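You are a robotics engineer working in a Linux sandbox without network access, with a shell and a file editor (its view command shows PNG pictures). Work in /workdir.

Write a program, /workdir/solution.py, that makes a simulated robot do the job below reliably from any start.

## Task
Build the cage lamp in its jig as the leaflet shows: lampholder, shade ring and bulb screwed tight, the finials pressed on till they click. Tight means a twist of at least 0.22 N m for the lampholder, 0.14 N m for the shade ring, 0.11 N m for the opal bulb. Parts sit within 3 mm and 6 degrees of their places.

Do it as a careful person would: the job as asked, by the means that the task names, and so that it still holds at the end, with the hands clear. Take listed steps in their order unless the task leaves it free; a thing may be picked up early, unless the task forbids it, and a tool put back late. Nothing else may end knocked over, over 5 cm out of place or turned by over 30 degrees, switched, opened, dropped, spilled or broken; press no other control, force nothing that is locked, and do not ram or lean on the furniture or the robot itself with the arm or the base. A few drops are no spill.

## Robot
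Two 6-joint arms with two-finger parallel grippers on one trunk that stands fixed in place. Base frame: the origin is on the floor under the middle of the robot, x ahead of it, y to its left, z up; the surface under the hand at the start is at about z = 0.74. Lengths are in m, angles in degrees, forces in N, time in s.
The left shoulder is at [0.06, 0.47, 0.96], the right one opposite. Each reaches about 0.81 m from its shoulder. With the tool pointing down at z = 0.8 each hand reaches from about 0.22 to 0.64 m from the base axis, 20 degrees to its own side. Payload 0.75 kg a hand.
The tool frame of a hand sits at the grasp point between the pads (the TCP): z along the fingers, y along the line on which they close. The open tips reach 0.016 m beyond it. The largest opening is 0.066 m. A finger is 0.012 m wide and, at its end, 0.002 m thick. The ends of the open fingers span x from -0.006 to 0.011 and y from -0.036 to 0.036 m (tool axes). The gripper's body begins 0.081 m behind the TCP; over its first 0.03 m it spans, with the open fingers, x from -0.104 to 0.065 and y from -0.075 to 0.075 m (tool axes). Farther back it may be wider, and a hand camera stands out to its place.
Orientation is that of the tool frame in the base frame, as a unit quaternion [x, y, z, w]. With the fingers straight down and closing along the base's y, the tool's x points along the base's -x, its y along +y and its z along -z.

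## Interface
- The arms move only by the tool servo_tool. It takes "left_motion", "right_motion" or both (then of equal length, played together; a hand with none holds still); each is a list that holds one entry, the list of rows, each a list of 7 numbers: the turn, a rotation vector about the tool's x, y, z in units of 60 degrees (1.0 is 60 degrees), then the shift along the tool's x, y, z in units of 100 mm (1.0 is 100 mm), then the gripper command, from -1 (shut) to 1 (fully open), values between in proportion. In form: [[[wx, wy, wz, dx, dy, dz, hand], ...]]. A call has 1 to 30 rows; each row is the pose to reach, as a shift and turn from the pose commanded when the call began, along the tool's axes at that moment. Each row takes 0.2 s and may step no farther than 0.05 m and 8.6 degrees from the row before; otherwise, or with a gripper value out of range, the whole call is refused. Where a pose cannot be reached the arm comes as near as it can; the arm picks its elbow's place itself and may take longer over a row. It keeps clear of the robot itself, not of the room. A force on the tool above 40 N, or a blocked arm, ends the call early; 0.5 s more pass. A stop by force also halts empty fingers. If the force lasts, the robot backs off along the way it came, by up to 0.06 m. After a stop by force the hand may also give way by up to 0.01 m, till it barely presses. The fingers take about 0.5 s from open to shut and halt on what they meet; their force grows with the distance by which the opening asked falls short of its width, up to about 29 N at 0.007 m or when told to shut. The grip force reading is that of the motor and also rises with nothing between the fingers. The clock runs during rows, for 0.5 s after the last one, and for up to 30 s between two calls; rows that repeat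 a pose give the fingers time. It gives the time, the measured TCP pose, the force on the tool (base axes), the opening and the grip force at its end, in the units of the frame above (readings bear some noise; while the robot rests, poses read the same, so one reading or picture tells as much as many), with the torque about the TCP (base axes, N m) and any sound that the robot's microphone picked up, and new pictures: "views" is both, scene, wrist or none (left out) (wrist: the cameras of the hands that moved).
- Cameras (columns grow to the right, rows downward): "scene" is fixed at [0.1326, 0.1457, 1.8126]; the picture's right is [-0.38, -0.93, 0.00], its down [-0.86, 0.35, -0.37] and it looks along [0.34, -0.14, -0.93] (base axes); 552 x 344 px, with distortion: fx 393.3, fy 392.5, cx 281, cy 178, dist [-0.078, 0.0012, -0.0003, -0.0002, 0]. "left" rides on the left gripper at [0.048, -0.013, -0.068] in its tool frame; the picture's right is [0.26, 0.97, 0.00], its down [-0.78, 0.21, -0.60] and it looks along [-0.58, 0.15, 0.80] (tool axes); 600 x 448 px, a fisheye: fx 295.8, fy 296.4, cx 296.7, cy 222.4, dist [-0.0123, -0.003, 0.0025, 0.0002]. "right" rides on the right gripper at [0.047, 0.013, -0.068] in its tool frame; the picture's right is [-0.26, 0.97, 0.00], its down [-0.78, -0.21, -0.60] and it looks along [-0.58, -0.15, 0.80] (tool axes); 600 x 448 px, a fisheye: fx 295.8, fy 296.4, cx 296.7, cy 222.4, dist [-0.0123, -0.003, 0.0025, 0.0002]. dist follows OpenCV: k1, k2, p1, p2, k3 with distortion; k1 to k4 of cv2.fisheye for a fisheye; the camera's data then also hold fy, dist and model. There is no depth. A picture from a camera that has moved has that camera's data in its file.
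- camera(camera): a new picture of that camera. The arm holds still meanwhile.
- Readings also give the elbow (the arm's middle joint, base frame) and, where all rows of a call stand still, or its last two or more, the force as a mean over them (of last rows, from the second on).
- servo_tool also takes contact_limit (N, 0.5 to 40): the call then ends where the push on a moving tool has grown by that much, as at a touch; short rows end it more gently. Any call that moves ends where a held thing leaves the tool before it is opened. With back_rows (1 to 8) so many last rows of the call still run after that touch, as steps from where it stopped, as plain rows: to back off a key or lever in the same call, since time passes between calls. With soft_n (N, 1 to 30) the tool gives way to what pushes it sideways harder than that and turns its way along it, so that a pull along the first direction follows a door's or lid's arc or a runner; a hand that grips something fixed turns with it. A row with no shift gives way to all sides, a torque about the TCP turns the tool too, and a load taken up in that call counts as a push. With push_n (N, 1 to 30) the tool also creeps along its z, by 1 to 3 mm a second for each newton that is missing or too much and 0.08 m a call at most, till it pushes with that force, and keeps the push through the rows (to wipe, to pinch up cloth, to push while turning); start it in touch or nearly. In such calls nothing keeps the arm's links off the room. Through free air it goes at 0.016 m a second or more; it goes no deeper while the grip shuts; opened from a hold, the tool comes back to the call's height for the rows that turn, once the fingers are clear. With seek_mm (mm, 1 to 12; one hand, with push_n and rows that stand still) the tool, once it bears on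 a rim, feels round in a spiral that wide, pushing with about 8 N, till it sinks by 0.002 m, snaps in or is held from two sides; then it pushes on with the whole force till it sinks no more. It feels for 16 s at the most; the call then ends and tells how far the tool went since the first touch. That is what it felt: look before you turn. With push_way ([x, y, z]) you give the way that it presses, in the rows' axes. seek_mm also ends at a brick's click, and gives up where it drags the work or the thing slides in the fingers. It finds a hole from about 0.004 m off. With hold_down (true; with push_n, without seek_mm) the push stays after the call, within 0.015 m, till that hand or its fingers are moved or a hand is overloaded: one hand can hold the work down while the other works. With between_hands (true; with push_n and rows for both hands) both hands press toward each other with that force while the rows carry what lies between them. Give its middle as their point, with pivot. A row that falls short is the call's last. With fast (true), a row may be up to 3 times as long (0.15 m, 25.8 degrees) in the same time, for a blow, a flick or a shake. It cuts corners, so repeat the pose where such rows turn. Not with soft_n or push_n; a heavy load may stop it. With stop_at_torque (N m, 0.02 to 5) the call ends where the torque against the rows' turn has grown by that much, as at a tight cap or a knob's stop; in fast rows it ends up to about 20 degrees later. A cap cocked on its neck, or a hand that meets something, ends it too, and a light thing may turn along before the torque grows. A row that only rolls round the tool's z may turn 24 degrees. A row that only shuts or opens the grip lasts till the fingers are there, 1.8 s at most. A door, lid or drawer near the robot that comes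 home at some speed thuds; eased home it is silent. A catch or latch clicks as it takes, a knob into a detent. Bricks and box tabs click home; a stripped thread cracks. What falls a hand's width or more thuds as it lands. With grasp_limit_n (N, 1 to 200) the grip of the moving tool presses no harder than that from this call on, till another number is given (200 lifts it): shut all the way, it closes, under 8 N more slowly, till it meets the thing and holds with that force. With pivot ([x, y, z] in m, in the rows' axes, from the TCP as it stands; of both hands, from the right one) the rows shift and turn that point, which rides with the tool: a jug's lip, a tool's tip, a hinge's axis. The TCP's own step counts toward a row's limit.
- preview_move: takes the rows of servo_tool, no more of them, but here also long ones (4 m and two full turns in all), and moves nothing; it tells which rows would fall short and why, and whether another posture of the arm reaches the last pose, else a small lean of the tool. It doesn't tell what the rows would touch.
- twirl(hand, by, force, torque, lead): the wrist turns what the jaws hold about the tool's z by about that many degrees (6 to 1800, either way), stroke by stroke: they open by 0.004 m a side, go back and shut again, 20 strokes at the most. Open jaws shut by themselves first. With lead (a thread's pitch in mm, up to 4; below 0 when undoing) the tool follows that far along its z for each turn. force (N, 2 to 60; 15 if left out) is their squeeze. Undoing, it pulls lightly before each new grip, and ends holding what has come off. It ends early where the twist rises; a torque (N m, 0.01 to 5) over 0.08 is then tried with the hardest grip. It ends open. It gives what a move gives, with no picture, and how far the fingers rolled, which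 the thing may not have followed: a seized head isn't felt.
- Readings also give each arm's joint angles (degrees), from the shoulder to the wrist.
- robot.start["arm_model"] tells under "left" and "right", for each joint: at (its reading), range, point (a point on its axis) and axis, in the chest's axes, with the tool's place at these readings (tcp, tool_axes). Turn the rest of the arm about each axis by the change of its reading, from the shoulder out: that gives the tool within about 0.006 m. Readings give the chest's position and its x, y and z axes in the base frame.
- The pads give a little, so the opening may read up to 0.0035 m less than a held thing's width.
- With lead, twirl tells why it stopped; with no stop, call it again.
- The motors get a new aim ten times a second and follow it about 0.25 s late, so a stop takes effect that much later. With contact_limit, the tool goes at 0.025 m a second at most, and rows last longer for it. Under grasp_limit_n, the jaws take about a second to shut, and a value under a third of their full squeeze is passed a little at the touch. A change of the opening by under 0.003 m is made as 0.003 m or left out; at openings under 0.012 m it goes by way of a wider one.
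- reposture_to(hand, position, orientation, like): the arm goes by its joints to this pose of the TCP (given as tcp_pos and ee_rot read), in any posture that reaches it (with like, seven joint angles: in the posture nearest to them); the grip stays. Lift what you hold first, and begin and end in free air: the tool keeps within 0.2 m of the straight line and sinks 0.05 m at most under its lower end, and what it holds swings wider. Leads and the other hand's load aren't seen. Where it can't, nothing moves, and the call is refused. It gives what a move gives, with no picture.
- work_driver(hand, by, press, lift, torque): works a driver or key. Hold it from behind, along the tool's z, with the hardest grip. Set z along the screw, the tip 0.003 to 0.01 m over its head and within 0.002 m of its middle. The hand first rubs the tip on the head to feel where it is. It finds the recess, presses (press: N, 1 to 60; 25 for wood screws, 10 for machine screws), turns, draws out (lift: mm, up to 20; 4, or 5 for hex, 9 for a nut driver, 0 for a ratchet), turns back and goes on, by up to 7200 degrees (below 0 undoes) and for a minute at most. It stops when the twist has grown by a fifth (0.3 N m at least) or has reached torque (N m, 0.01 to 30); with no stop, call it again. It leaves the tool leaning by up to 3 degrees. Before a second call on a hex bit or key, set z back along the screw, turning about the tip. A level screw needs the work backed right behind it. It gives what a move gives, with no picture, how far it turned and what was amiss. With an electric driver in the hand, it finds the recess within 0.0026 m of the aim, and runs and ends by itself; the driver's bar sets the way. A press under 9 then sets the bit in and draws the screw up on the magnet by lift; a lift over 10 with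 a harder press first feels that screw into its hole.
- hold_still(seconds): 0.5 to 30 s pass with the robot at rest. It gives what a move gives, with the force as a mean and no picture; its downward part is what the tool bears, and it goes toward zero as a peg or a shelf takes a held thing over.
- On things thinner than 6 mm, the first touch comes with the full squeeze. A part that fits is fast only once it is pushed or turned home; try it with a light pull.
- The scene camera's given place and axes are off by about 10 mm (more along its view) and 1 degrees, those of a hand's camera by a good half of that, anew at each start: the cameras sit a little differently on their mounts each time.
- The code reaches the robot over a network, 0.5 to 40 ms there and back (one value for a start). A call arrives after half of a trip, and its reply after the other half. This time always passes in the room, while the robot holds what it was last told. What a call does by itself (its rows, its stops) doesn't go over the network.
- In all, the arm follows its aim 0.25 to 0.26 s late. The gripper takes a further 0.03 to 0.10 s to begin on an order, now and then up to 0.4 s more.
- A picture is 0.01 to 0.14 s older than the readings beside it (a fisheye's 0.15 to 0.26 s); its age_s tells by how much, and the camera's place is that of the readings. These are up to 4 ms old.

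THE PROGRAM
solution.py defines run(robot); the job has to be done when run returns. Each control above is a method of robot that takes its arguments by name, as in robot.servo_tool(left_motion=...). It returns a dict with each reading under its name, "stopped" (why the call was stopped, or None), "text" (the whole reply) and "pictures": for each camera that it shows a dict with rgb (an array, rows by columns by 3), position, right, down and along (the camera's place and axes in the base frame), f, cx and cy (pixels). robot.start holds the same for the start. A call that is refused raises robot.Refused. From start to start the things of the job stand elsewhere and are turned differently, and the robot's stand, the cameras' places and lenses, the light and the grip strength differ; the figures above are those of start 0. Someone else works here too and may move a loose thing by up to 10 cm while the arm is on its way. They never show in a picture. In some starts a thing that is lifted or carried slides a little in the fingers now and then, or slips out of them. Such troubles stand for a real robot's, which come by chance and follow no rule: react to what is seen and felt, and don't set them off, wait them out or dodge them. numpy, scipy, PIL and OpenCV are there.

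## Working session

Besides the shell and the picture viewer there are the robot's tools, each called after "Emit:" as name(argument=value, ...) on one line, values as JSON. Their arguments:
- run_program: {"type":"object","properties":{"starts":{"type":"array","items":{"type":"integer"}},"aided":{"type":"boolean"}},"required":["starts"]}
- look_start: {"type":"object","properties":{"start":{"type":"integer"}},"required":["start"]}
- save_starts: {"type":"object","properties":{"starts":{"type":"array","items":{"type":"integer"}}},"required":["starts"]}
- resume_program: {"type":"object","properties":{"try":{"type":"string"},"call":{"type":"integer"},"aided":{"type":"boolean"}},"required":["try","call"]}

Start 0 reads:
time_s: 0.0
left_tcp_pos: [0.3153, 0.1607, 1.0825]
left_ee_rot: [0.002, 1.0, 0.006, -0.004]
left_ft_force: [0.4, -0.1, 0.0]
left_torque: [0.0, 0.03, -0.01]
left_width: 0.0659
left_gripper_force: 0.0
left_joint angles: [50.5, 9.1, 0.0, 74.2, 0.0, 97.7, 50.2]
left_elbow: [0.1282, 0.3881, 1.2471]
right_tcp_pos: [0.3382, -0.0981, 0.9939]
right_ee_rot: [-0.002, 1.0, -0.007, -0.005]
right_ft_force: [-0.1, 0.3, 0.6]
right_torque: [0.05, -0.03, 0.01]
right_width: 0.0659
right_gripper_force: 0.1
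right_joint angles: [53.2, 22.3, 0.0, 71.8, 0.0, 86.9, 52.9]
right_elbow: [0.161, -0.3349, 1.2152]
chest position: [-0.0, -0.0002, 0.9599]
chest axes: [[1.0, -0.0004, 0.0], [0.0004, 1.0, 0.0], [0.0, 0.0, 1.0]]
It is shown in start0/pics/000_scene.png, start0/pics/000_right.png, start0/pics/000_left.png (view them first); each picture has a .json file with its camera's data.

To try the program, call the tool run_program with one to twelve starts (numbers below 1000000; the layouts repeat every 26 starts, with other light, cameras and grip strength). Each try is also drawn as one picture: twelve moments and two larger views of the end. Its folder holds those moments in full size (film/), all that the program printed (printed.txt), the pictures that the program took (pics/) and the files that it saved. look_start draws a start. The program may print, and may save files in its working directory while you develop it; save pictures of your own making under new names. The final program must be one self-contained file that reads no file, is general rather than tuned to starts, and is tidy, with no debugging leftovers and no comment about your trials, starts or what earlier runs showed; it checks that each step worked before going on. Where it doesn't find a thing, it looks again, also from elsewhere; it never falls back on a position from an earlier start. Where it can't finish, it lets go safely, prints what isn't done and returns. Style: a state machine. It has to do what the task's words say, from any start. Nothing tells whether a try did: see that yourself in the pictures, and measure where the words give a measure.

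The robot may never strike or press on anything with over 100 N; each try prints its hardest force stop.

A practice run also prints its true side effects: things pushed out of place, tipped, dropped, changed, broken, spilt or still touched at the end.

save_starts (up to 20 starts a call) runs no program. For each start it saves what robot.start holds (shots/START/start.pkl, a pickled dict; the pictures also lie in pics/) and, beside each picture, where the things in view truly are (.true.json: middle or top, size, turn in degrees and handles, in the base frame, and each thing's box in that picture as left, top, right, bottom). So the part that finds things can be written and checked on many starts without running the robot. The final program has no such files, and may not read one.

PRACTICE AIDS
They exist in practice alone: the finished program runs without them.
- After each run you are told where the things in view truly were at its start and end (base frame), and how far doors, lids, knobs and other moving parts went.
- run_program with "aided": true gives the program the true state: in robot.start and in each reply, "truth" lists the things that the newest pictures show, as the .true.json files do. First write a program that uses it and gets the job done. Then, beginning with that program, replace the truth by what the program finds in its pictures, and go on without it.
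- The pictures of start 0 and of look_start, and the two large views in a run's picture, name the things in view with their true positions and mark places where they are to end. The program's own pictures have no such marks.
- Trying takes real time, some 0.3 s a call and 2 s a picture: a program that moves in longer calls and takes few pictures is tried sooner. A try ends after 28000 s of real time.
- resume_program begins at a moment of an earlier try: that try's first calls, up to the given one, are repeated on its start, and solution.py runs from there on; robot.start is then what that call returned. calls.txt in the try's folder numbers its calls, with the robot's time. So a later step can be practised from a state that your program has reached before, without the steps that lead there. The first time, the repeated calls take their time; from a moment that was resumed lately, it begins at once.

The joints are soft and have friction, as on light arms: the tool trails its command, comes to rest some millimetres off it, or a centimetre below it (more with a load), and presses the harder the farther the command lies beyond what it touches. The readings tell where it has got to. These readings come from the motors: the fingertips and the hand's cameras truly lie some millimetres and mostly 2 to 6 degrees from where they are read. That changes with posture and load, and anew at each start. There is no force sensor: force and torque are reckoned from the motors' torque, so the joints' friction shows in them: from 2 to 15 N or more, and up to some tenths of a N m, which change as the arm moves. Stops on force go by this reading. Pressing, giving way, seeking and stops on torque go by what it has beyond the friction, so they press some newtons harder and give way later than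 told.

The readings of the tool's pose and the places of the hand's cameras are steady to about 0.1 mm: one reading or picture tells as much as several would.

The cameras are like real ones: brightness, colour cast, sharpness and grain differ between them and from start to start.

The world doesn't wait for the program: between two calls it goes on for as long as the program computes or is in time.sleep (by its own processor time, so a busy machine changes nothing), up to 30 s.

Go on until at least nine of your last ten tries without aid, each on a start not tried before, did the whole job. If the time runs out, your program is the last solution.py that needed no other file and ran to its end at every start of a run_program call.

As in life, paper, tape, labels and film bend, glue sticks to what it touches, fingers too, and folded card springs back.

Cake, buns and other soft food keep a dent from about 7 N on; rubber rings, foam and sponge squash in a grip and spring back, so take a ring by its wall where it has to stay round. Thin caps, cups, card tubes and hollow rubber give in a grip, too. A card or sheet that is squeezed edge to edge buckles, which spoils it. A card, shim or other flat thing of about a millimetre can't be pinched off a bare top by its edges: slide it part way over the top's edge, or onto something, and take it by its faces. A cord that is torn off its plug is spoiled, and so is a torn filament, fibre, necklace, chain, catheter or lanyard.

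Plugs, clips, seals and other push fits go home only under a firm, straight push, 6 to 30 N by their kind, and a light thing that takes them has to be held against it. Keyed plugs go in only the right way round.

```bash
cd /workdir; ls -laR . | head -50; nproc; free -g; python3 -c "import cv2, scipy, numpy; print(cv2.__version__, scipy.__version__, numpy.__version__)"; python3 --version
```

```text
.:
total 16
drwxr-xr-x  4 agent agent 4096 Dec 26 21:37 .
drwxr-xr-x 22 root  root  4096 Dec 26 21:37 ..
drwxr-xr-x  2 agent agent 4096 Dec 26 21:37 pics
drwxr-xr-x  3 agent agent 4096 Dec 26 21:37 start0

./pics:
total 8
drwxr-xr-x 2 agent agent 4096 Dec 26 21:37 .
drwxr-xr-x 4 agent agent 4096 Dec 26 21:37 ..

./start0:
total 12
drwxr-xr-x 3 agent agent 4096 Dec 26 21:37 .
drwxr-xr-x 4 agent agent 4096 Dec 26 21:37 ..
drwxr-xr-x 2 agent agent 4096 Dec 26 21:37 pics

./start0/pics:
total 1100
drwxr-xr-x 2 agent agent   4096 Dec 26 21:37 .
drwxr-xr-x 3 agent agent   4096 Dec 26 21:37 ..
-rw-r--r-- 1 agent agent    274 Jan  1  1970 000_left.json
-rw-r--r-- 1 agent agent 366856 Jan  1  1970 000_left.png
-rw-r--r-- 1 agent agent    275 Jan  1  1970 000_right.json
-rw-r--r-- 1 agent agent 405189 Jan  1  1970 000_right.png
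-rw-r--r-- 1 agent agent    276 Jan  1  1970 000_scene.json
-rw-r--r-- 1 agent agent 327912 Jan  1  1970 000_scene.png
2
               total        used        free      shared  buff/cache   available
Mem:               3           0           3           0           0           3
Swap:              0           0           0
4.12.0 1.16.1 2.3.5
Python 3.13.15
```

View /workdir/start0/pics/000_scene.png

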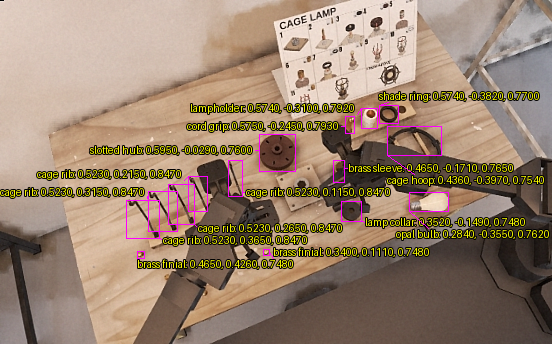

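View /workdir/start0/pics/000_right.png

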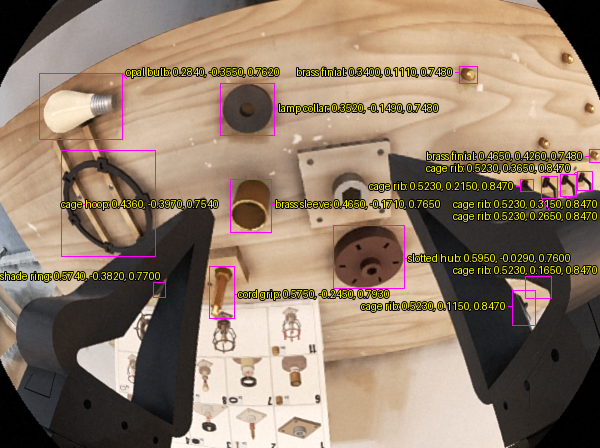

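View /workdir/start0/pics/000_left.png

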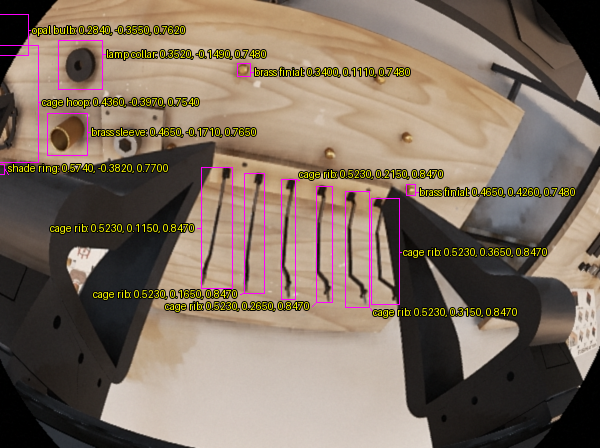

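Emit:
save_starts(starts=[0,1,2,3,4,5,6,7,8,9,10,11,12,13,14,15,16,17,18,19])

```text
shots/0: start.pkl, pics/000_scene.true.json, pics/000_right.true.json, pics/000_left.true.json
shots/1: start.pkl, pics/000_scene.true.json, pics/000_right.true.json, pics/000_left.true.json
shots/2: start.pkl, pics/000_scene.true.json, pics/000_right.true.json, pics/000_left.true.json
shots/3: start.pkl, pics/000_scene.true.json, pics/000_right.true.json, pics/000_left.true.json
shots/4: start.pkl, pics/000_scene.true.json, pics/000_right.true.json, pics/000_left.true.json
shots/5: start.pkl, pics/000_scene.true.json, pics/000_right.true.json, pics/000_left.true.json
shots/6: start.pkl, pics/000_scene.true.json, pics/000_right.true.json, pics/000_left.true.json
shots/7: start.pkl, pics/000_scene.true.json, pics/000_right.true.json, pics/000_left.true.json
shots/8: start.pkl, pics/000_scene.true.json, pics/000_right.true.json, pics/000_left.true.json
shots/9: start.pkl, pics/000_scene.true.json, pics/000_right.true.json, pics/000_left.true.json
shots/10: start.pkl, pics/000_scene.true.json, pics/000_right.true.json, pics/000_left.true.json
shots/11: start.pkl, pics/000_scene.true.json, pics/000_right.true.json, pics/000_left.true.json
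shots/12: start.pkl, pics/000_scene.true.json, pics/000_right.true.json, pics/000_left.true.json
shots/13: start.pkl, pics/000_scene.true.json, pics/000_right.true.json, pics/000_left.true.json
shots/14: start.pkl, pics/000_scene.true.json, pics/000_right.true.json, pics/000_left.true.json
shots/15: start.pkl, pics/000_scene.true.json, pics/000_right.true.json, pics/000_left.true.json
shots/16: start.pkl, pics/000_scene.true.json, pics/000_right.true.json, pics/000_left.true.json
shots/17: start.pkl, pics/000_scene.true.json, pics/000_right.true.json, pics/000_left.true.json
shots/18: start.pkl, pics/000_scene.true.json, pics/000_right.true.json, pics/000_left.true.json
shots/19: start.pkl, pics/000_scene.true.json, pics/000_right.true.json, pics/000_left.true.json
```

```bash
cd /workdir; cat start0/pics/*.json; ls -R shots | head -40
```

```text
{"position": [0.2678, 0.1467, 1.1498], "right": [-0.2527, 0.9674, 0.0149], "down": [0.7823, 0.1953, 0.5915], "along": [0.5693, 0.1611, -0.8062], "f": 295.8, "cx": 296.7, "cy": 222.4, "fy": 296.4, "dist": [-0.0123, -0.003, 0.0025, 0.0002], "model": "fisheye", "age_s": 0.223}{"position": [0.2914, -0.0845, 1.0615], "right": [0.2524, 0.9675, -0.0163], "down": [0.783, -0.1944, 0.5909], "along": [0.5685, -0.162, -0.8066], "f": 295.8, "cx": 296.7, "cy": 222.4, "fy": 296.4, "dist": [-0.0123, -0.003, 0.0025, 0.0002], "model": "fisheye", "age_s": 0.192}{"position": [0.1326, 0.1457, 1.8126], "right": [-0.377, -0.9262, 0.0], "down": [-0.8601, 0.3501, -0.371], "along": [0.3436, -0.1399, -0.9286], "f": 393.3, "cx": 281.0, "cy": 178.0, "fy": 392.5, "dist": [-0.078, 0.0012, -0.0003, -0.0002, 0], "model": "radial", "age_s": 0.064}shots:
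0
1
10
11
12
13
14
15
16
17
18
19
2
3
4
5
6
7
8
9

shots/0:
pics
start.pkl

shots/0/pics:
000_left.json
000_left.png
000_left.true.json
000_right.json
000_right.png
000_right.true.json
000_scene.json
000_scene.png
000_scene.true.json

shots/1:
pics
start.pkl
```

```bash
cd /workdir; cat shots/0/pics/000_scene.true.json; echo; python3 -c "
import pickle
s=pickle.load(open('shots/0/start.pkl','rb'))
for k,v in s.items():
    if k=='pictures':
        for c,p in v.items(): print(c,{a:(b if a!='rgb' else b.shape) for a,b in p.items()})
    else: print(k,repr(v))
"
```

```text
{"time_s": 0.0, "things": [{"name": "cord grip", "centre": [0.575, -0.245, 0.793], "size": [0.022, 0.025, 0.098], "yaw": -90.0, "tilt": 0, "foot_top_z": [0.744, 0.842], "box": [345, 116, 354, 133]}, {"name": "lamp collar", "centre": [0.352, -0.149, 0.748], "size": [0.054, 0.054, 0.016], "yaw": -90.0, "tilt": 0, "foot_top_z": [0.74, 0.756], "box": [341, 201, 361, 221]}, {"name": "slotted hub", "centre": [0.595, -0.029, 0.76], "size": [0.104, 0.106, 0.04], "yaw": -97.0, "tilt": 0, "foot_top_z": [0.74, 0.78], "box": [259, 134, 295, 171]}, {"name": "brass sleeve", "centre": [0.465, -0.171, 0.765], "size": [0.044, 0.044, 0.05], "yaw": 20.0, "tilt": 0, "foot_top_z": [0.74, 0.79], "box": [333, 160, 344, 182]}, {"name": "cage rib", "centre": [0.523, 0.365, 0.847], "size": [0.069, 0.012, 0.206], "yaw": 0.0, "tilt": 3, "foot_top_z": [0.742, 0.952], "box": [126, 200, 159, 238]}, {"name": "cage rib", "centre": [0.523, 0.315, 0.847], "size": [0.069, 0.012, 0.206], "yaw": 0.0, "tilt": 3, "foot_top_z": [0.742, 0.952], "box": [148, 191, 177, 231]}, {"name": "cage rib", "centre": [0.523, 0.265, 0.847], "size": [0.069, 0.012, 0.206], "yaw": 0.0, "tilt": 3, "foot_top_z": [0.742, 0.952], "box": [168, 184, 194, 224]}, {"name":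 "cage rib", "centre": [0.523, 0.215, 0.847], "size": [0.069, 0.012, 0.206], "yaw": 0.0, "tilt": 3, "foot_top_z": [0.742, 0.952], "box": [188, 176, 207, 211]}, {"name": "cage rib", "centre": [0.523, 0.165, 0.847], "size": [0.069, 0.012, 0.206], "yaw": 0.0, "tilt": 3, "foot_top_z": [0.742, 0.952]}, {"name": "cage rib", "centre": [0.523, 0.115, 0.847], "size": [0.069, 0.012, 0.206], "yaw": 0.0, "tilt": 3, "foot_top_z": [0.742, 0.952], "box": [228, 160, 242, 196]}, {"name": "cage hoop", "centre": [0.436, -0.397, 0.754], "size": [0.174, 0.164, 0.005], "yaw": -88.0, "tilt": 0, "foot_top_z": [0.752, 0.757], "box": [387, 126, 441, 155]}, {"name": "lampholder", "centre": [0.574, -0.31, 0.792], "size": [0.038, 0.038, 0.056], "yaw": -89.0, "tilt": 0, "foot_top_z": [0.764, 0.82], "box": [361, 108, 377, 128]}, {"name": "shade ring", "centre": [0.574, -0.382, 0.77], "size": [0.054, 0.054, 0.012], "yaw": -95.0, "tilt": 0, "foot_top_z": [0.764, 0.776], "box": [379, 105, 398, 123]}, {"name": "opal bulb", "centre": [0.284, -0.355, 0.762], "size": [0.053, 0.054, 0.104], "yaw": 76.0, "tilt": 80, "foot_top_z": [0.727, 0.797], "box": [409, 192, 448, 211]}, {"name": "brass finial", "centre": [0.34, 0.111, 0.748], "size": [0.015, 0.015, 0.016], "yaw": 136.0, "tilt": 0, "foot_top_z": [0.74, 0.756], "box": [263, 249, 269, 255]}, {"name": "brass finial", "centre": [0.465, 0.426, 0.748], "size": [0.015, 0.015, 0.016], "yaw": 118.0, "tilt": 0, "foot_top_z": [0.74, 0.756], "box": [137, 251, 144, 258]}]}
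stopped None
text 'time_s: 0.0\nleft_tcp_pos: [0.3153, 0.1607, 1.0825]\nleft_ee_rot: [0.002, 1.0, 0.006, -0.004]\nleft_ft_force: [0.4, -0.1, 0.0]\nleft_torque: [0.0, 0.03, -0.01]\nleft_width: 0.0659\nleft_gripper_force: 0.0\nleft_joint angles: [50.5, 9.1, 0.0, 74.2, 0.0, 97.7, 50.2]\nleft_elbow: [0.1282, 0.3881, 1.2471]\nright_tcp_pos: [0.3382, -0.0981, 0.9939]\nright_ee_rot: [-0.002, 1.0, -0.007, -0.005]\nright_ft_force: [-0.1, 0.3, 0.6]\nright_torque: [0.05, -0.03, 0.01]\nright_width: 0.0659\nright_gripper_force: 0.1\nright_joint angles: [53.2, 22.3, 0.0, 71.8, 0.0, 86.9, 52.9]\nright_elbow: [0.161, -0.3349, 1.2152]\nchest position: [-0.0, -0.0002, 0.9599]\nchest axes: [[1.0, -0.0004, 0.0], [0.0004, 1.0, 0.0], [0.0, 0.0, 1.0]]'
time_s 0.0
left_tcp_pos [0.3153, 0.1607, 1.0825]
left_ee_rot [0.002, 1.0, 0.006, -0.004]
left_ft_force [0.4, -0.1, 0.0]
left_torque [0.0, 0.03, -0.01]
left_width 0.0659
left_gripper_force 0.0
left_joint angles [50.5, 9.1, 0.0, 74.2, 0.0, 97.7, 50.2]
left_elbow [0.1282, 0.3881, 1.2471]
right_tcp_pos [0.3382, -0.0981, 0.9939]
right_ee_rot [-0.002, 1.0, -0.007, -0.005]
right_ft_force [-0.1, 0.3, 0.6]
right_torque [0.05, -0.03, 0.01]
right_width 0.0659
right_gripper_force 0.1
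right_joint angles [53.2, 22.3, 0.0, 71.8, 0.0, 86.9, 52.9]
right_elbow [0.161, -0.3349, 1.2152]
chest position [-0.0, -0.0002, 0.9599]
chest axes [[1.0, -0.0004, 0.0], [0.0004, 1.0, 0.0], [0.0, 0.0, 1.0]]
scene {'position': array([0.1326, 0.1457, 1.8126]), 'right': array([-0.377 , -0.9262,  0.    ]), 'down': array([-0.8601,  0.3501, -0.371 ]), 'along': array([ 0.3436, -0.1399, -0.9286]), 'f': 393.3, 'cx': 281.0, 'cy': 178.0, 'fy': 392.5, 'dist': array([-0.078 ,  0.0012, -0.0003, -0.0002,  0.    ]), 'model': 'radial', 'age_s': 0.064, 'rgb': (344, 552, 3)}
right {'position': array([ 0.2914, -0.0845,  1.0615]), 'right': array([ 0.2524,  0.9675, -0.0163]), 'down': array([ 0.783 , -0.1944,  0.5909]), 'along': array([ 0.5685, -0.162 , -0.8066]), 'f': 295.8, 'cx': 296.7, 'cy': 222.4, 'fy': 296.4, 'dist': array([-0.0123, -0.003 ,  0.0025,  0.0002]), 'model': 'fisheye', 'age_s': 0.192, 'rgb': (448, 600, 3)}
left {'position': array([0.2678, 0.1467, 1.1498]), 'right': array([-0.2527,  0.9674,  0.0149]), 'down': array([0.7823, 0.1953, 0.5915]), 'along': array([ 0.5693,  0.1611, -0.8062]), 'f': 295.8, 'cx': 296.7, 'cy': 222.4, 'fy': 296.4, 'dist': array([-0.0123, -0.003 ,  0.0025,  0.0002]), 'model': 'fisheye', 'age_s': 0.223, 'rgb': (448, 600, 3)}
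arm_model {'left': {'at': [50.49, 9.06, 0.0, 74.17, -0.01, 97.66, 50.24], 'range': [[-175.0, 175.0], [-104.0, 70.0], [0.0, 0.0], [2.0, 178.0], [-175.0, 175.0], [-105.0, 126.0], [-175.0, 175.0]], 'point': [[0.06, 0.47, -0.048], [0.06, 0.47, 0.0], [0.06, 0.47, 0.0], [0.1275, 0.3882, 0.2869], [0.2538, 0.235, 0.3105], [0.317, 0.1584, 0.3223], [0.316, 0.1596, 0.2175]], 'axis': [[0.0, 0.0, -1.0], [0.7715, 0.6362, 0.0], [0.0, 0.0, 0.0], [0.7715, 0.6362, 0.0], [-0.6318, 0.7661, -0.1179], [0.7715, 0.6362, 0.0001], [0.0098, -0.0121, 0.9999]], 'slides': [False, False, False, False, False, False, False], 'tcp': [0.3151, 0.1608, 0.1225], 'tool_axes': [[-1.0, 0.0035, 0.0091], [0.0036, 0.9999, 0.012], [-0.009, 0.0121, -0.9999]]}, 'right': {'at': [53.2, 22.28, 0.0, 71.83, -0.01, 86.94, 52.95], 'range': [[-175.0, 175.0], [-104.0, 70.0], [0.0, 0.0], [2.0, 178.0], [-175.0, 175.0], [-105.0, 126.0], [-175.0, 175.0]], 'point': [[0.06, -0.47, -0.0481], [0.06, -0.47, 0.0], [0.06, -0.47, 0.0], [0.1611, -0.3348, 0.255], [0.2806, -0.175, 0.2406], [0.3404, -0.0952, 0.2335], [0.3392, -0.0967, 0.1287]], 'axis': [[0.0, 0.0, 1.0], [-0.8008, 0.599, 0.0], [0.0, 0.0, 0.0], [-0.8008, 0.599, 0.0], [0.5974, 0.7987, -0.0718], [-0.8008, 0.599, -0.0002], [-0.0109, -0.0148, -0.9998]], 'slides': [False, False, False, False, False, False, False], 'tcp': [0.3383, -0.0981, 0.0338], 'tool_axes': [[-0.9999, -0.0036, 0.0102], [-0.0038, 0.9999, -0.0148], [-0.0101, -0.0148, -0.9998]]}}
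```

```bash
cd /workdir; mkdir -p v; python3 -c "
import cv2
for c in ['scene','left','right']:
    im=cv2.imread(f'shots/0/pics/000_{c}.png')
    cv2.imwrite(f'v/{c}.png',cv2.resize(im,None,fx=3 if c=='scene' else 2.5,fy=3 if c=='scene' else 2.5,interpolation=cv2.INTER_CUBIC))
"
```

```text
(no output)
```

View /workdir/v/scene.png

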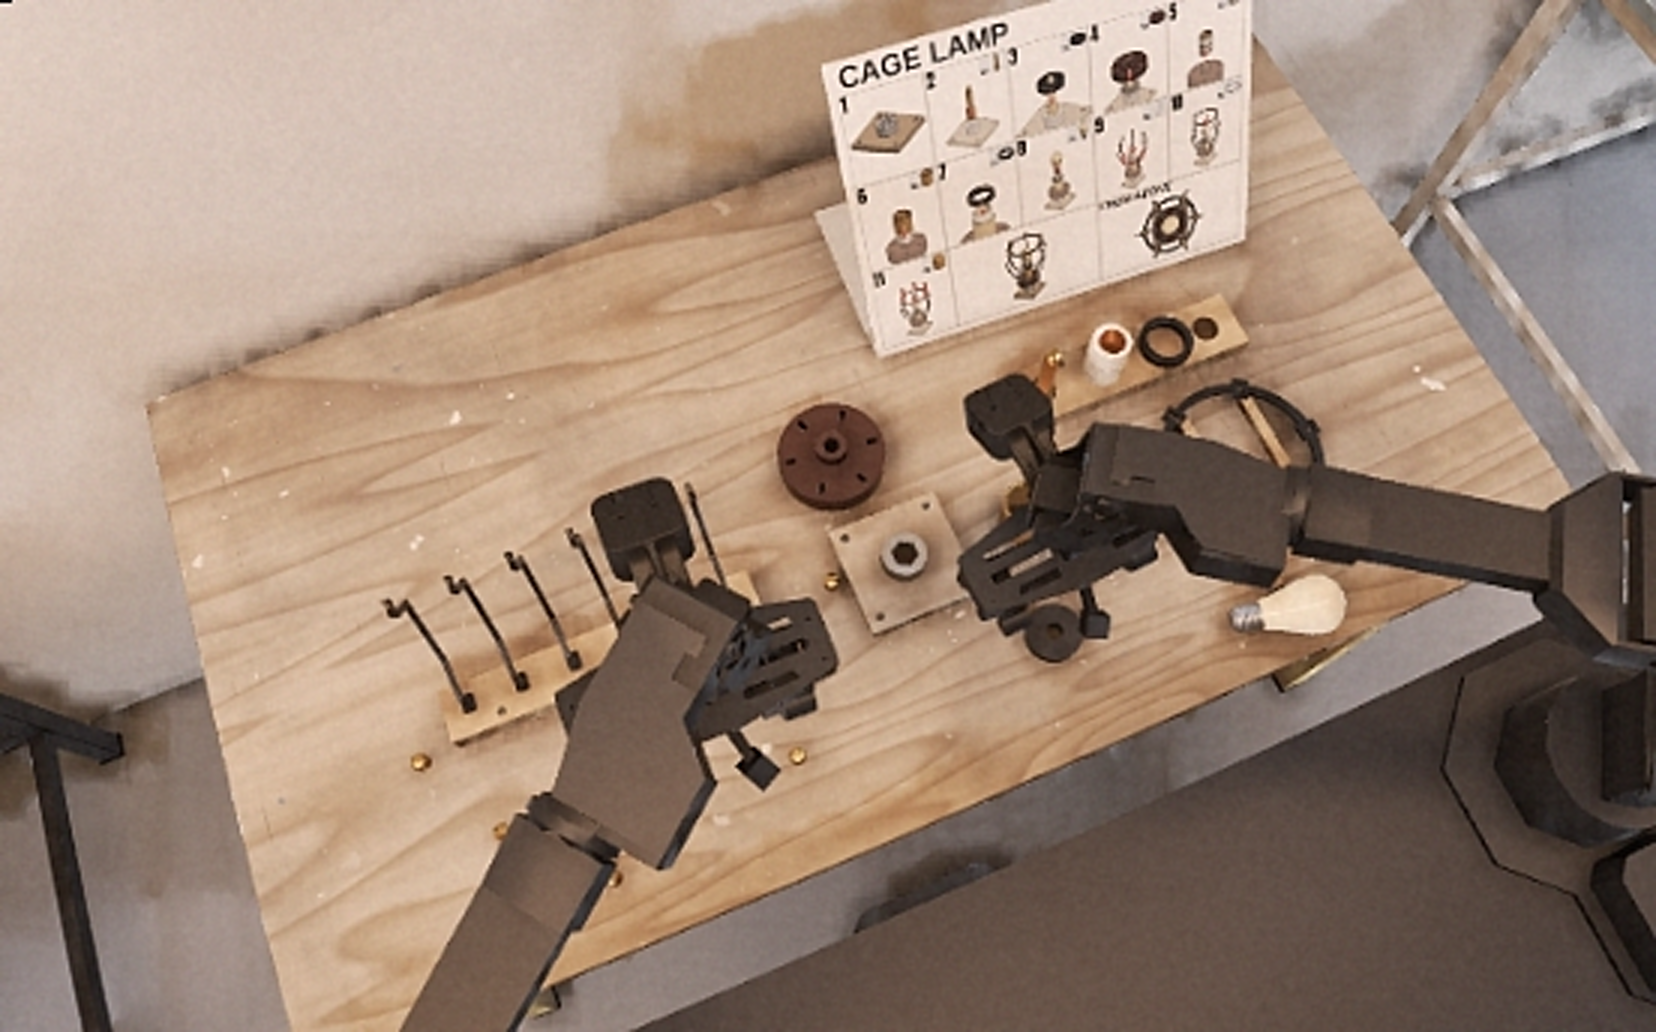

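```bash
cd /workdir; python3 -c "
import cv2, numpy as np
ims=[cv2.imread(f'shots/{i}/pics/000_scene.png') for i in range(1,13)]
print([i.shape for i in ims])
ims=[cv2.resize(i,(552,344)) for i in ims]
cv2.imwrite('v/a.png',np.vstack([np.hstack(ims[r*3:r*3+3]) for r in range(4)]))
"
python3 -c "
import json
for i in range(20):
    th={}
    for c in ['scene','left','right']:
        for t in json.load(open(f'/workdir/shots/{i}/pics/000_{c}.true.json'))['things']:
            th[(t['name'],tuple(t['centre']))]=t
    print('--',i)
    s=''
    for k in sorted(th):
        t=th[k]; s+=f\"{t['name'].split()[-1]}{t['centre']}y{t['yaw']:.0f} \"
    if i<6: print(s)
    else: print(len(th))
"
```

```text
[(344, 552, 3), (344, 552, 3), (344, 552, 3), (344, 552, 3), (344, 552, 3), (344, 552, 3), (344, 552, 3), (344, 552, 3), (344, 552, 3), (344, 552, 3), (344, 552, 3), (344, 552, 3)]
-- 0
finial[0.34, 0.111, 0.748]y136 finial[0.465, 0.426, 0.748]y118 sleeve[0.465, -0.171, 0.765]y20 hoop[0.436, -0.397, 0.754]y-88 rib[0.523, 0.115, 0.847]y0 rib[0.523, 0.165, 0.847]y0 rib[0.523, 0.215, 0.847]y0 rib[0.523, 0.265, 0.847]y0 rib[0.523, 0.315, 0.847]y0 rib[0.523, 0.365, 0.847]y0 grip[0.575, -0.245, 0.793]y-90 collar[0.352, -0.149, 0.748]y-90 lampholder[0.574, -0.31, 0.792]y-89 bulb[0.284, -0.355, 0.762]y76 ring[0.574, -0.382, 0.77]y-95 hub[0.595, -0.029, 0.76]y-97 
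-- 1
finial[0.363, 0.2, 0.748]y-131 finial[0.441, 0.383, 0.748]y29 sleeve[0.423, 0.121, 0.765]y-134 hoop[0.445, -0.301, 0.754]y-85 rib[0.573, 0.215, 0.847]y0 rib[0.573, 0.265, 0.847]y0 rib[0.573, 0.315, 0.847]y0 rib[0.573, 0.365, 0.847]y0 rib[0.573, 0.415, 0.847]y0 rib[0.573, 0.465, 0.847]y0 grip[0.625, -0.145, 0.793]y-90 collar[0.451, 0.326, 0.748]y3 lampholder[0.624, -0.211, 0.792]y-86 bulb[0.402, -0.081, 0.762]y94 ring[0.622, -0.282, 0.77]y-92 hub[0.627, 0.086, 0.76]y-58 
-- 2
finial[0.217, -0.042, 0.748]y168 finial[0.375, 0.354, 0.748]y-157 sleeve[0.513, -0.1, 0.765]y147 hoop[0.318, -0.482, 0.752]y-95 rib[0.473, 0.065, 0.847]y0 rib[0.473, 0.115, 0.847]y0 rib[0.473, 0.165, 0.847]y0 rib[0.473, 0.215, 0.847]y0 rib[0.473, 0.265, 0.847]y0 rib[0.473, 0.315, 0.847]y0 grip[0.525, -0.295, 0.793]y-90 collar[0.36, 0.03, 0.748]y-167 lampholder[0.519, -0.348, 0.792]y-93 bulb[0.566, -0.541, 0.762]y50 ring[0.525, -0.425, 0.77]y-90 hub[0.314, -0.244, 0.76]y0 
-- 3
finial[0.234, 0.182, 0.748]y-97 finial[0.268, 0.095, 0.748]y-22 sleeve[0.283, -0.076, 0.765]y-14 hoop[0.337, -0.451, 0.754]y-90 rib[0.473, 0.065, 0.847]y0 rib[0.473, 0.115, 0.847]y0 rib[0.473, 0.165, 0.847]y0 rib[0.473, 0.215, 0.847]y0 rib[0.473, 0.265, 0.847]y0 rib[0.473, 0.315, 0.847]y0 grip[0.525, -0.295, 0.793]y-90 collar[0.538, -0.074, 0.748]y-124 lampholder[0.525, -0.344, 0.792]y-95 bulb[0.607, -0.411, 0.762]y86 ring[0.525, -0.425, 0.77]y-90 hub[0.422, -0.216, 0.76]y-67 
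-- 4
finial[0.359, -0.02, 0.748]y86 finial[0.502, 0.398, 0.748]y-112 sleeve[0.412, -0.126, 0.765]y20 hoop[0.455, -0.45, 0.754]y-90 rib[0.573, 0.065, 0.847]y0 rib[0.573, 0.115, 0.847]y0 rib[0.573, 0.165, 0.847]y0 rib[0.573, 0.215, 0.847]y0 rib[0.573, 0.265, 0.847]y0 rib[0.573, 0.315, 0.847]y0 grip[0.625, -0.295, 0.793]y-90 collar[0.323, -0.438, 0.748]y-13 lampholder[0.633, -0.351, 0.792]y-86 bulb[0.591, -0.536, 0.762]y142 ring[0.639, -0.428, 0.77]y86 hub[0.399, -0.278, 0.76]y-64 
-- 5
finial[0.512, -0.042, 0.748]y-92 finial[0.629, 0.436, 0.748]y-180 sleeve[0.234, -0.231, 0.765]y96 hoop[0.375, -0.384, 0.754]y-92 rib[0.473, 0.165, 0.847]y0 rib[0.473, 0.215, 0.847]y0 rib[0.473, 0.265, 0.847]y0 rib[0.473, 0.315, 0.847]y0 rib[0.473, 0.365, 0.847]y0 rib[0.473, 0.415, 0.847]y0 grip[0.525, -0.195, 0.793]y-90 collar[0.323, 0.252, 0.748]y-50 lampholder[0.52, -0.242, 0.792]y-89 bulb[0.347, -0.212, 0.762]y121 ring[0.525, -0.325, 0.77]y-90 hub[0.292, -0.02, 0.76]y136 
-- 6
16
-- 7
16
-- 8
16
-- 9
16
-- 10
16
-- 11
16
-- 12
16
-- 13
16
-- 14
16
-- 15
16
-- 16
16
-- 17
16
-- 18
16
-- 19
16
```

View /workdir/v/a.png

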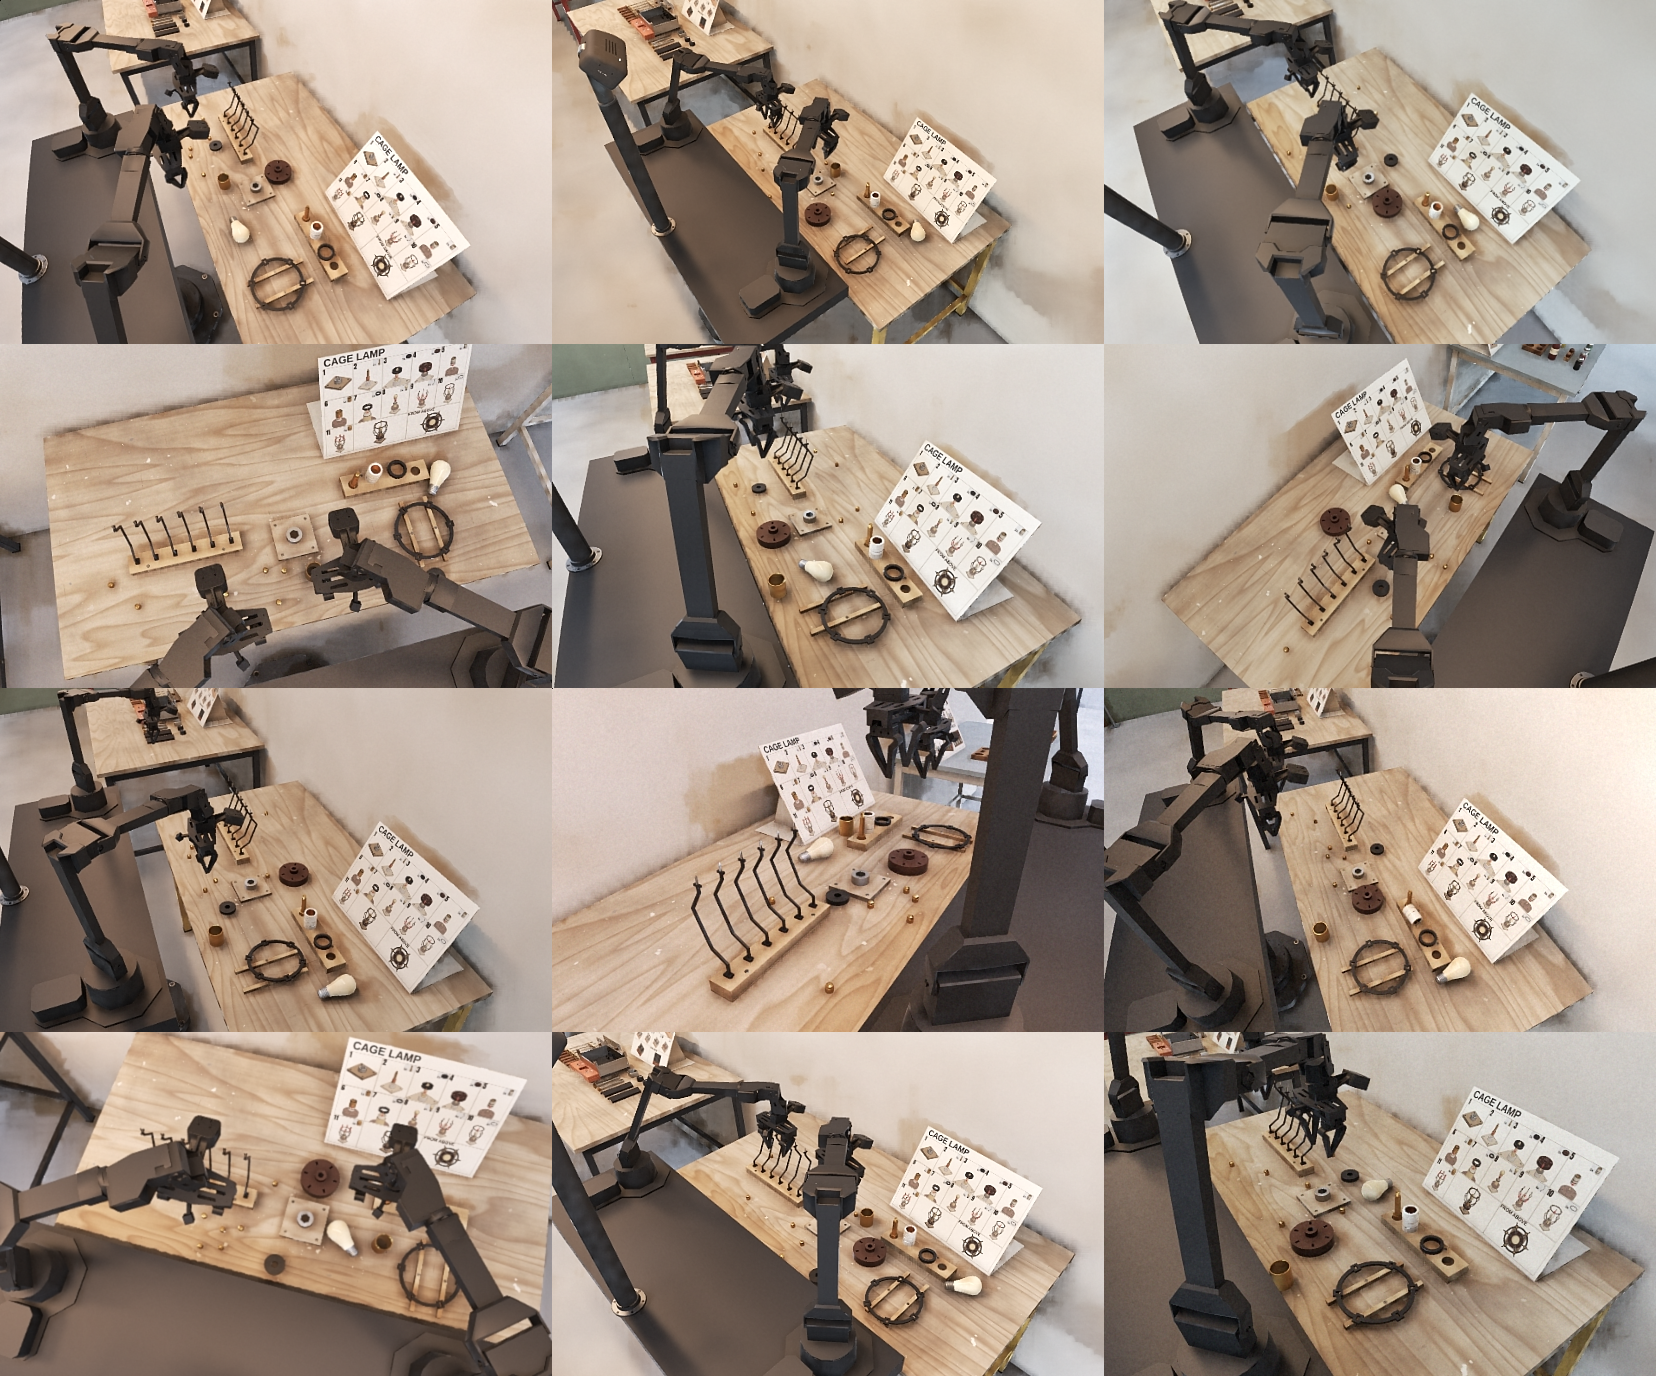

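Emit:
save_starts(starts=[20,21,22,23,24,25,26,27,28,52,53])

```text
shots/20: start.pkl, pics/000_scene.true.json, pics/000_right.true.json, pics/000_left.true.json
shots/21: start.pkl, pics/000_scene.true.json, pics/000_right.true.json, pics/000_left.true.json
shots/22: start.pkl, pics/000_scene.true.json, pics/000_right.true.json, pics/000_left.true.json
shots/23: start.pkl, pics/000_scene.true.json, pics/000_right.true.json, pics/000_left.true.json
shots/24: start.pkl, pics/000_scene.true.json, pics/000_right.true.json, pics/000_left.true.json
shots/25: start.pkl, pics/000_scene.true.json, pics/000_right.true.json, pics/000_left.true.json
shots/26: start.pkl, pics/000_scene.true.json, pics/000_right.true.json, pics/000_left.true.json
shots/27: start.pkl, pics/000_scene.true.json, pics/000_right.true.json, pics/000_left.true.json
shots/28: start.pkl, pics/000_scene.true.json, pics/000_right.true.json, pics/000_left.true.json
shots/52: start.pkl, pics/000_scene.true.json, pics/000_right.true.json, pics/000_left.true.json
shots/53: start.pkl, pics/000_scene.true.json, pics/000_right.true.json, pics/000_left.true.json
```

```bash
cd /workdir; cat > tab.py <<'E'
import json,pickle,numpy as np
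for i in list(range(29))+[52,53]:
    th={}
    for c in ['scene','left','right']:
        for t in json.load(open(f'/workdir/shots/{i}/pics/000_{c}.true.json'))['things']:
            th[(t['name'],tuple(t['centre']))]=t
    g=lambda n:[th[k] for k in sorted(th) if n in k[0]]
    r=g('rib')[0]['centre']; s=pickle.load(open(f'shots/{i}/start.pkl','rb'))
    f=lambda n:' '.join('%s(%.2f,%.2f)'%(n[:3],*t['centre'][:2]) for t in g(n))
    print(i,'rib',r,g('rib')[0]['yaw'],f('hub'),f('collar'),f('sleeve'),f('bulb'),f('hoop'),f('finial'),'cam',s['pictures']['scene']['position'].round(2))
E
python3 tab.py
```

```text
0 rib [0.523, 0.115, 0.847] 0.0 hub(0.59,-0.03) col(0.35,-0.15) sle(0.47,-0.17) bul(0.28,-0.35) hoo(0.44,-0.40) fin(0.34,0.11) fin(0.47,0.43) cam [0.13 0.15 1.81]
1 rib [0.573, 0.215, 0.847] 0.0 hub(0.63,0.09) col(0.45,0.33) sle(0.42,0.12) bul(0.40,-0.08) hoo(0.45,-0.30) fin(0.36,0.20) fin(0.44,0.38) cam [ 0.31 -0.57  1.66]
2 rib [0.473, 0.065, 0.847] 0.0 hub(0.31,-0.24) col(0.36,0.03) sle(0.51,-0.10) bul(0.57,-0.54) hoo(0.32,-0.48) fin(0.22,-0.04) fin(0.38,0.35) cam [-0.31 -1.17  2.11]
3 rib [0.473, 0.065, 0.847] 0.0 hub(0.42,-0.22) col(0.54,-0.07) sle(0.28,-0.08) bul(0.61,-0.41) hoo(0.34,-0.45) fin(0.23,0.18) fin(0.27,0.10) cam [ 0.14 -0.6   1.71]
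4 rib [0.573, 0.065, 0.847] 0.0 hub(0.40,-0.28) col(0.32,-0.44) sle(0.41,-0.13) bul(0.59,-0.54) hoo(0.46,-0.45) fin(0.36,-0.02) fin(0.50,0.40) cam [0.22 0.03 1.89]
5 rib [0.473, 0.165, 0.847] 0.0 hub(0.29,-0.02) col(0.32,0.25) sle(0.23,-0.23) bul(0.35,-0.21) hoo(0.38,-0.38) fin(0.51,-0.04) fin(0.63,0.44) cam [ 0.11 -0.79  1.42]
6 rib [0.523, 0.015, 0.847] 0.0 hub(0.67,-0.05) col(0.40,0.05) sle(0.37,-0.35) bul(0.54,-0.26) hoo(0.43,-0.50) fin(0.28,-0.13) fin(0.53,-0.06) cam [0.16 0.35 1.73]
7 rib [0.573, 0.015, 0.847] 0.0 hub(0.68,-0.15) col(0.42,-0.22) sle(0.35,-0.33) bul(0.59,-0.63) hoo(0.48,-0.47) fin(0.36,0.10) fin(0.74,0.27) cam [ 0.18 -1.21  1.74]
8 rib [0.473, 0.215, 0.847] 0.0 hub(0.36,-0.10) col(0.43,0.14) sle(0.60,-0.19) bul(0.59,-0.01) hoo(0.34,-0.31) fin(0.26,0.12) fin(0.30,0.38) cam [0.02 0.83 1.27]
9 rib [0.573, 0.015, 0.847] 0.0 hub(0.51,-0.26) col(0.63,-0.05) sle(0.34,-0.34) bul(0.64,-0.59) hoo(0.47,-0.49) fin(0.44,-0.01) fin(0.45,0.21) cam [ 0.33 -0.83  1.58]
10 rib [0.423, 0.065, 0.847] 0.0 hub(0.49,-0.11) col(0.24,-0.05) sle(0.36,-0.31) bul(0.34,-0.21) hoo(0.31,-0.45) fin(0.25,0.09) fin(0.45,0.00) cam [ 0.11 -0.11  1.81]
11 rib [0.473, 0.065, 0.847] 0.0 hub(0.43,-0.28) col(0.25,-0.23) sle(0.53,-0.18) bul(0.51,-0.56) hoo(0.34,-0.45) fin(0.34,-0.01) fin(0.54,0.34) cam [-0.3  -0.86  1.78]
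12 rib [0.473, 0.115, 0.847] 0.0 hub(0.32,-0.18) col(0.54,0.00) sle(0.21,-0.26) bul(0.56,-0.11) hoo(0.35,-0.40) fin(0.27,0.28) fin(0.56,0.14) cam [ 0.07 -0.83  1.38]
13 rib [0.523, 0.065, 0.847] 0.0 hub(0.35,-0.01) col(0.32,-0.16) sle(0.45,-0.19) bul(0.57,-0.19) hoo(0.41,-0.42) fin(0.41,0.16) fin(0.50,-0.01) cam [0.22 0.59 1.49]
14 rib [0.523, 0.165, 0.847] 0.0 hub(0.42,-0.16) col(0.30,-0.08) sle(0.29,-0.16) bul(0.57,-0.47) hoo(0.39,-0.35) fin(0.37,0.33) fin(0.40,0.24) cam [ 0.19 -0.77  1.49]
15 rib [0.573, 0.015, 0.847] 0.0 hub(0.49,-0.31) col(0.34,0.03) sle(0.43,-0.14) bul(0.52,-0.66) hoo(0.46,-0.50) fin(0.47,0.04) fin(0.76,0.28) cam [ 0.12 -1.32  1.59]
16 rib [0.473, 0.115, 0.847] 0.0 hub(0.39,-0.19) col(0.27,-0.16) sle(0.34,-0.07) bul(0.59,-0.30) hoo(0.37,-0.43) fin(0.27,0.19) fin(0.62,0.18) cam [0.03 0.34 1.72]
17 rib [0.523, 0.215, 0.847] 0.0 hub(0.49,-0.10) col(0.39,0.02) sle(0.29,-0.14) bul(0.63,-0.43) hoo(0.40,-0.33) fin(0.34,0.34) fin(0.34,0.18) cam [0.08 0.73 1.76]
18 rib [0.473, 0.215, 0.847] 0.0 hub(0.41,-0.08) col(0.56,0.06) sle(0.30,0.05) bul(0.59,-0.39) hoo(0.34,-0.34) fin(0.27,0.34) fin(0.35,0.32) cam [ 0.09 -0.01  1.86]
19 rib [0.573, 0.165, 0.847] 0.0 hub(0.51,-0.14) col(0.41,-0.01) sle(0.44,0.08) bul(0.62,-0.38) hoo(0.48,-0.32) fin(0.45,0.20) fin(0.46,0.34) cam [ 0.18 -0.73  1.52]
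20 rib [0.473, 0.115, 0.847] 0.0 hub(0.29,0.02) col(0.53,-0.03) sle(0.22,-0.20) bul(0.49,-0.51) hoo(0.32,-0.37) fin(0.31,0.13) fin(0.41,0.02) cam [ 0.05 -0.13  1.84]
21 rib [0.573, 0.165, 0.847] 0.0 hub(0.65,-0.04) col(0.50,-0.11) sle(0.38,-0.14) bul(0.63,-0.44) hoo(0.48,-0.35) fin(0.42,0.23) fin(0.45,0.36) cam [0.07 0.78 1.21]
22 rib [0.523, 0.065, 0.847] 0.0 hub(0.41,-0.21) col(0.59,-0.12) sle(0.30,-0.17) bul(0.58,-0.60) hoo(0.38,-0.42) fin(0.30,-0.08) fin(0.37,0.04) cam [-0.04  0.69  1.68]
23 rib [0.523, 0.065, 0.847] 0.0 hub(0.43,-0.28) col(0.58,-0.16) sle(0.38,-0.15) bul(0.62,-0.54) hoo(0.36,-0.45) fin(0.29,0.00) fin(0.34,0.05) cam [ 0.14 -0.67  1.62]
24 rib [0.473, 0.115, 0.847] 0.0 hub(0.28,-0.01) col(0.52,-0.19) sle(0.52,-0.10) bul(0.58,-0.48) hoo(0.39,-0.31) fin(0.33,0.11) fin(0.56,0.33) cam [-0.18 -0.59  1.97]
25 rib [0.523, 0.165, 0.847] 0.0 hub(0.38,-0.15) col(0.45,0.09) sle(0.32,-0.00) bul(0.58,-0.44) hoo(0.40,-0.38) fin(0.30,0.36) fin(0.30,0.08) cam [0.14 0.09 1.84]
26 rib [0.523, 0.115, 0.847] 0.0 hub(0.59,-0.03) col(0.35,-0.15) sle(0.47,-0.17) bul(0.28,-0.35) hoo(0.44,-0.40) fin(0.34,0.11) fin(0.47,0.43) cam [ 0.18 -0.    1.97]
27 rib [0.573, 0.215, 0.847] 0.0 hub(0.63,0.09) col(0.45,0.33) sle(0.42,0.12) bul(0.40,-0.08) hoo(0.45,-0.30) fin(0.36,0.20) fin(0.44,0.38) cam [0.26 0.14 1.87]
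28 rib [0.473, 0.065, 0.847] 0.0 hub(0.31,-0.24) col(0.36,0.03) sle(0.51,-0.10) bul(0.57,-0.54) hoo(0.32,-0.48) fin(0.22,-0.04) fin(0.38,0.35) cam [0.08 0.38 1.71]
52 rib [0.523, 0.115, 0.847] 0.0 hub(0.59,-0.03) col(0.35,-0.15) sle(0.47,-0.17) bul(0.28,-0.35) hoo(0.44,-0.40) fin(0.34,0.11) fin(0.47,0.43) cam [0.07 0.28 2.14]
53 rib [0.573, 0.215, 0.847] 0.0 hub(0.63,0.09) col(0.45,0.33) sle(0.42,0.12) bul(0.40,-0.08) hoo(0.45,-0.30) fin(0.36,0.20) fin(0.44,0.38) cam [-0.12  1.2   1.12]
```

```bash
cd /workdir
cat > geo.py <<'E'
import numpy as np, cv2, json, pickle
def rays(p, uv):
    uv=np.asarray(uv,float).reshape(-1,1,2)
    K=np.array([[p['f'],0,p['cx']],[0,p['fy'],p['cy']],[0,0,1.]])
    if p['model']=='fisheye': n=cv2.fisheye.undistortPoints(uv,K,np.array(p['dist'],float)).reshape(-1,2)
    else: n=cv2.undistortPoints(uv,K,np.array(p['dist'],float)).reshape(-1,2)
    R=np.array([p['right'],p['down'],p['along']]).T
    d=np.c_[n,np.ones(len(n))]@R.T
    return d/np.linalg.norm(d,axis=1)[:,None]
def onz(p,uv,z):
    d=rays(p,uv); o=np.array(p['position'])
    return o+d*((z-o[2])/d[:,2])[:,None]
def proj(p,X):
    R=np.array([p['right'],p['down'],p['along']])
    c=(np.asarray(X,float).reshape(-1,3)-np.array(p['position']))@R.T
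    K=np.array([[p['f'],0,p['cx']],[0,p['fy'],p['cy']],[0,0,1.]])
    if p['model']=='fisheye':
        r=np.hypot(c[:,0],c[:,1])+1e-12; t=np.arctan2(r,c[:,2]); k=p['dist']
        td=t*(1+k[0]*t**2+k[1]*t**4+k[2]*t**6+k[3]*t**8)
        return np.c_[p['f']*td*c[:,0]/r+p['cx'],p['fy']*td*c[:,1]/r+p['cy']]
    return cv2.projectPoints(c,np.zeros(3),np.zeros(3),K,np.array(p['dist'],float))[0].reshape(-1,2)
def ortho(p,z,x0,x1,y0,y1,res):
    xs=np.arange(x1,x0,-res); ys=np.arange(y1,y0,-res)
    X,Y=np.meshgrid(xs,ys,indexing='ij')
    uv=proj(p,np.c_[X.ravel(),Y.ravel(),np.full(X.size,z)]).reshape(*X.shape,2).astype(np.float32)
    return cv2.remap(p['rgb'],uv[...,0],uv[...,1],cv2.INTER_LINEAR)
E
python3 -c "
from geo import *
s=pickle.load(open('shots/0/start.pkl','rb'))
p=s['pictures']['scene']
print(onz(p,[[904/3,552/3]],0.77), onz(p,[[830/3,445/3]],0.78), onz(p,[[797/3,756/3]],0.748))
print(onz(p,np.array([[828,530],[932,492],[876,633]])/3,0.75))
p=s['pictures']['right']
print(onz(p,[[349,190]],0.77), onz(p,[[372,270]],0.78), onz(p,[[468,74]],0.748),onz(p,[[247,109]],0.756))
"
```

```text
[[ 0.47960618 -0.05789708  0.77      ]] [[ 0.60591918 -0.03336345  0.78      ]] [[0.34118133 0.10574937 0.748     ]]
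[[ 0.53515673 -0.00247613  0.75      ]
 [ 0.53407042 -0.11235454  0.75      ]
 [ 0.42119951 -0.00527097  0.75      ]]
[[ 0.46691668 -0.07342785  0.77      ]] [[ 0.59335028 -0.0607767   0.78      ]] [[0.35861145 0.092288   0.748     ]] [[ 0.35112649 -0.15935705  0.756     ]]
```

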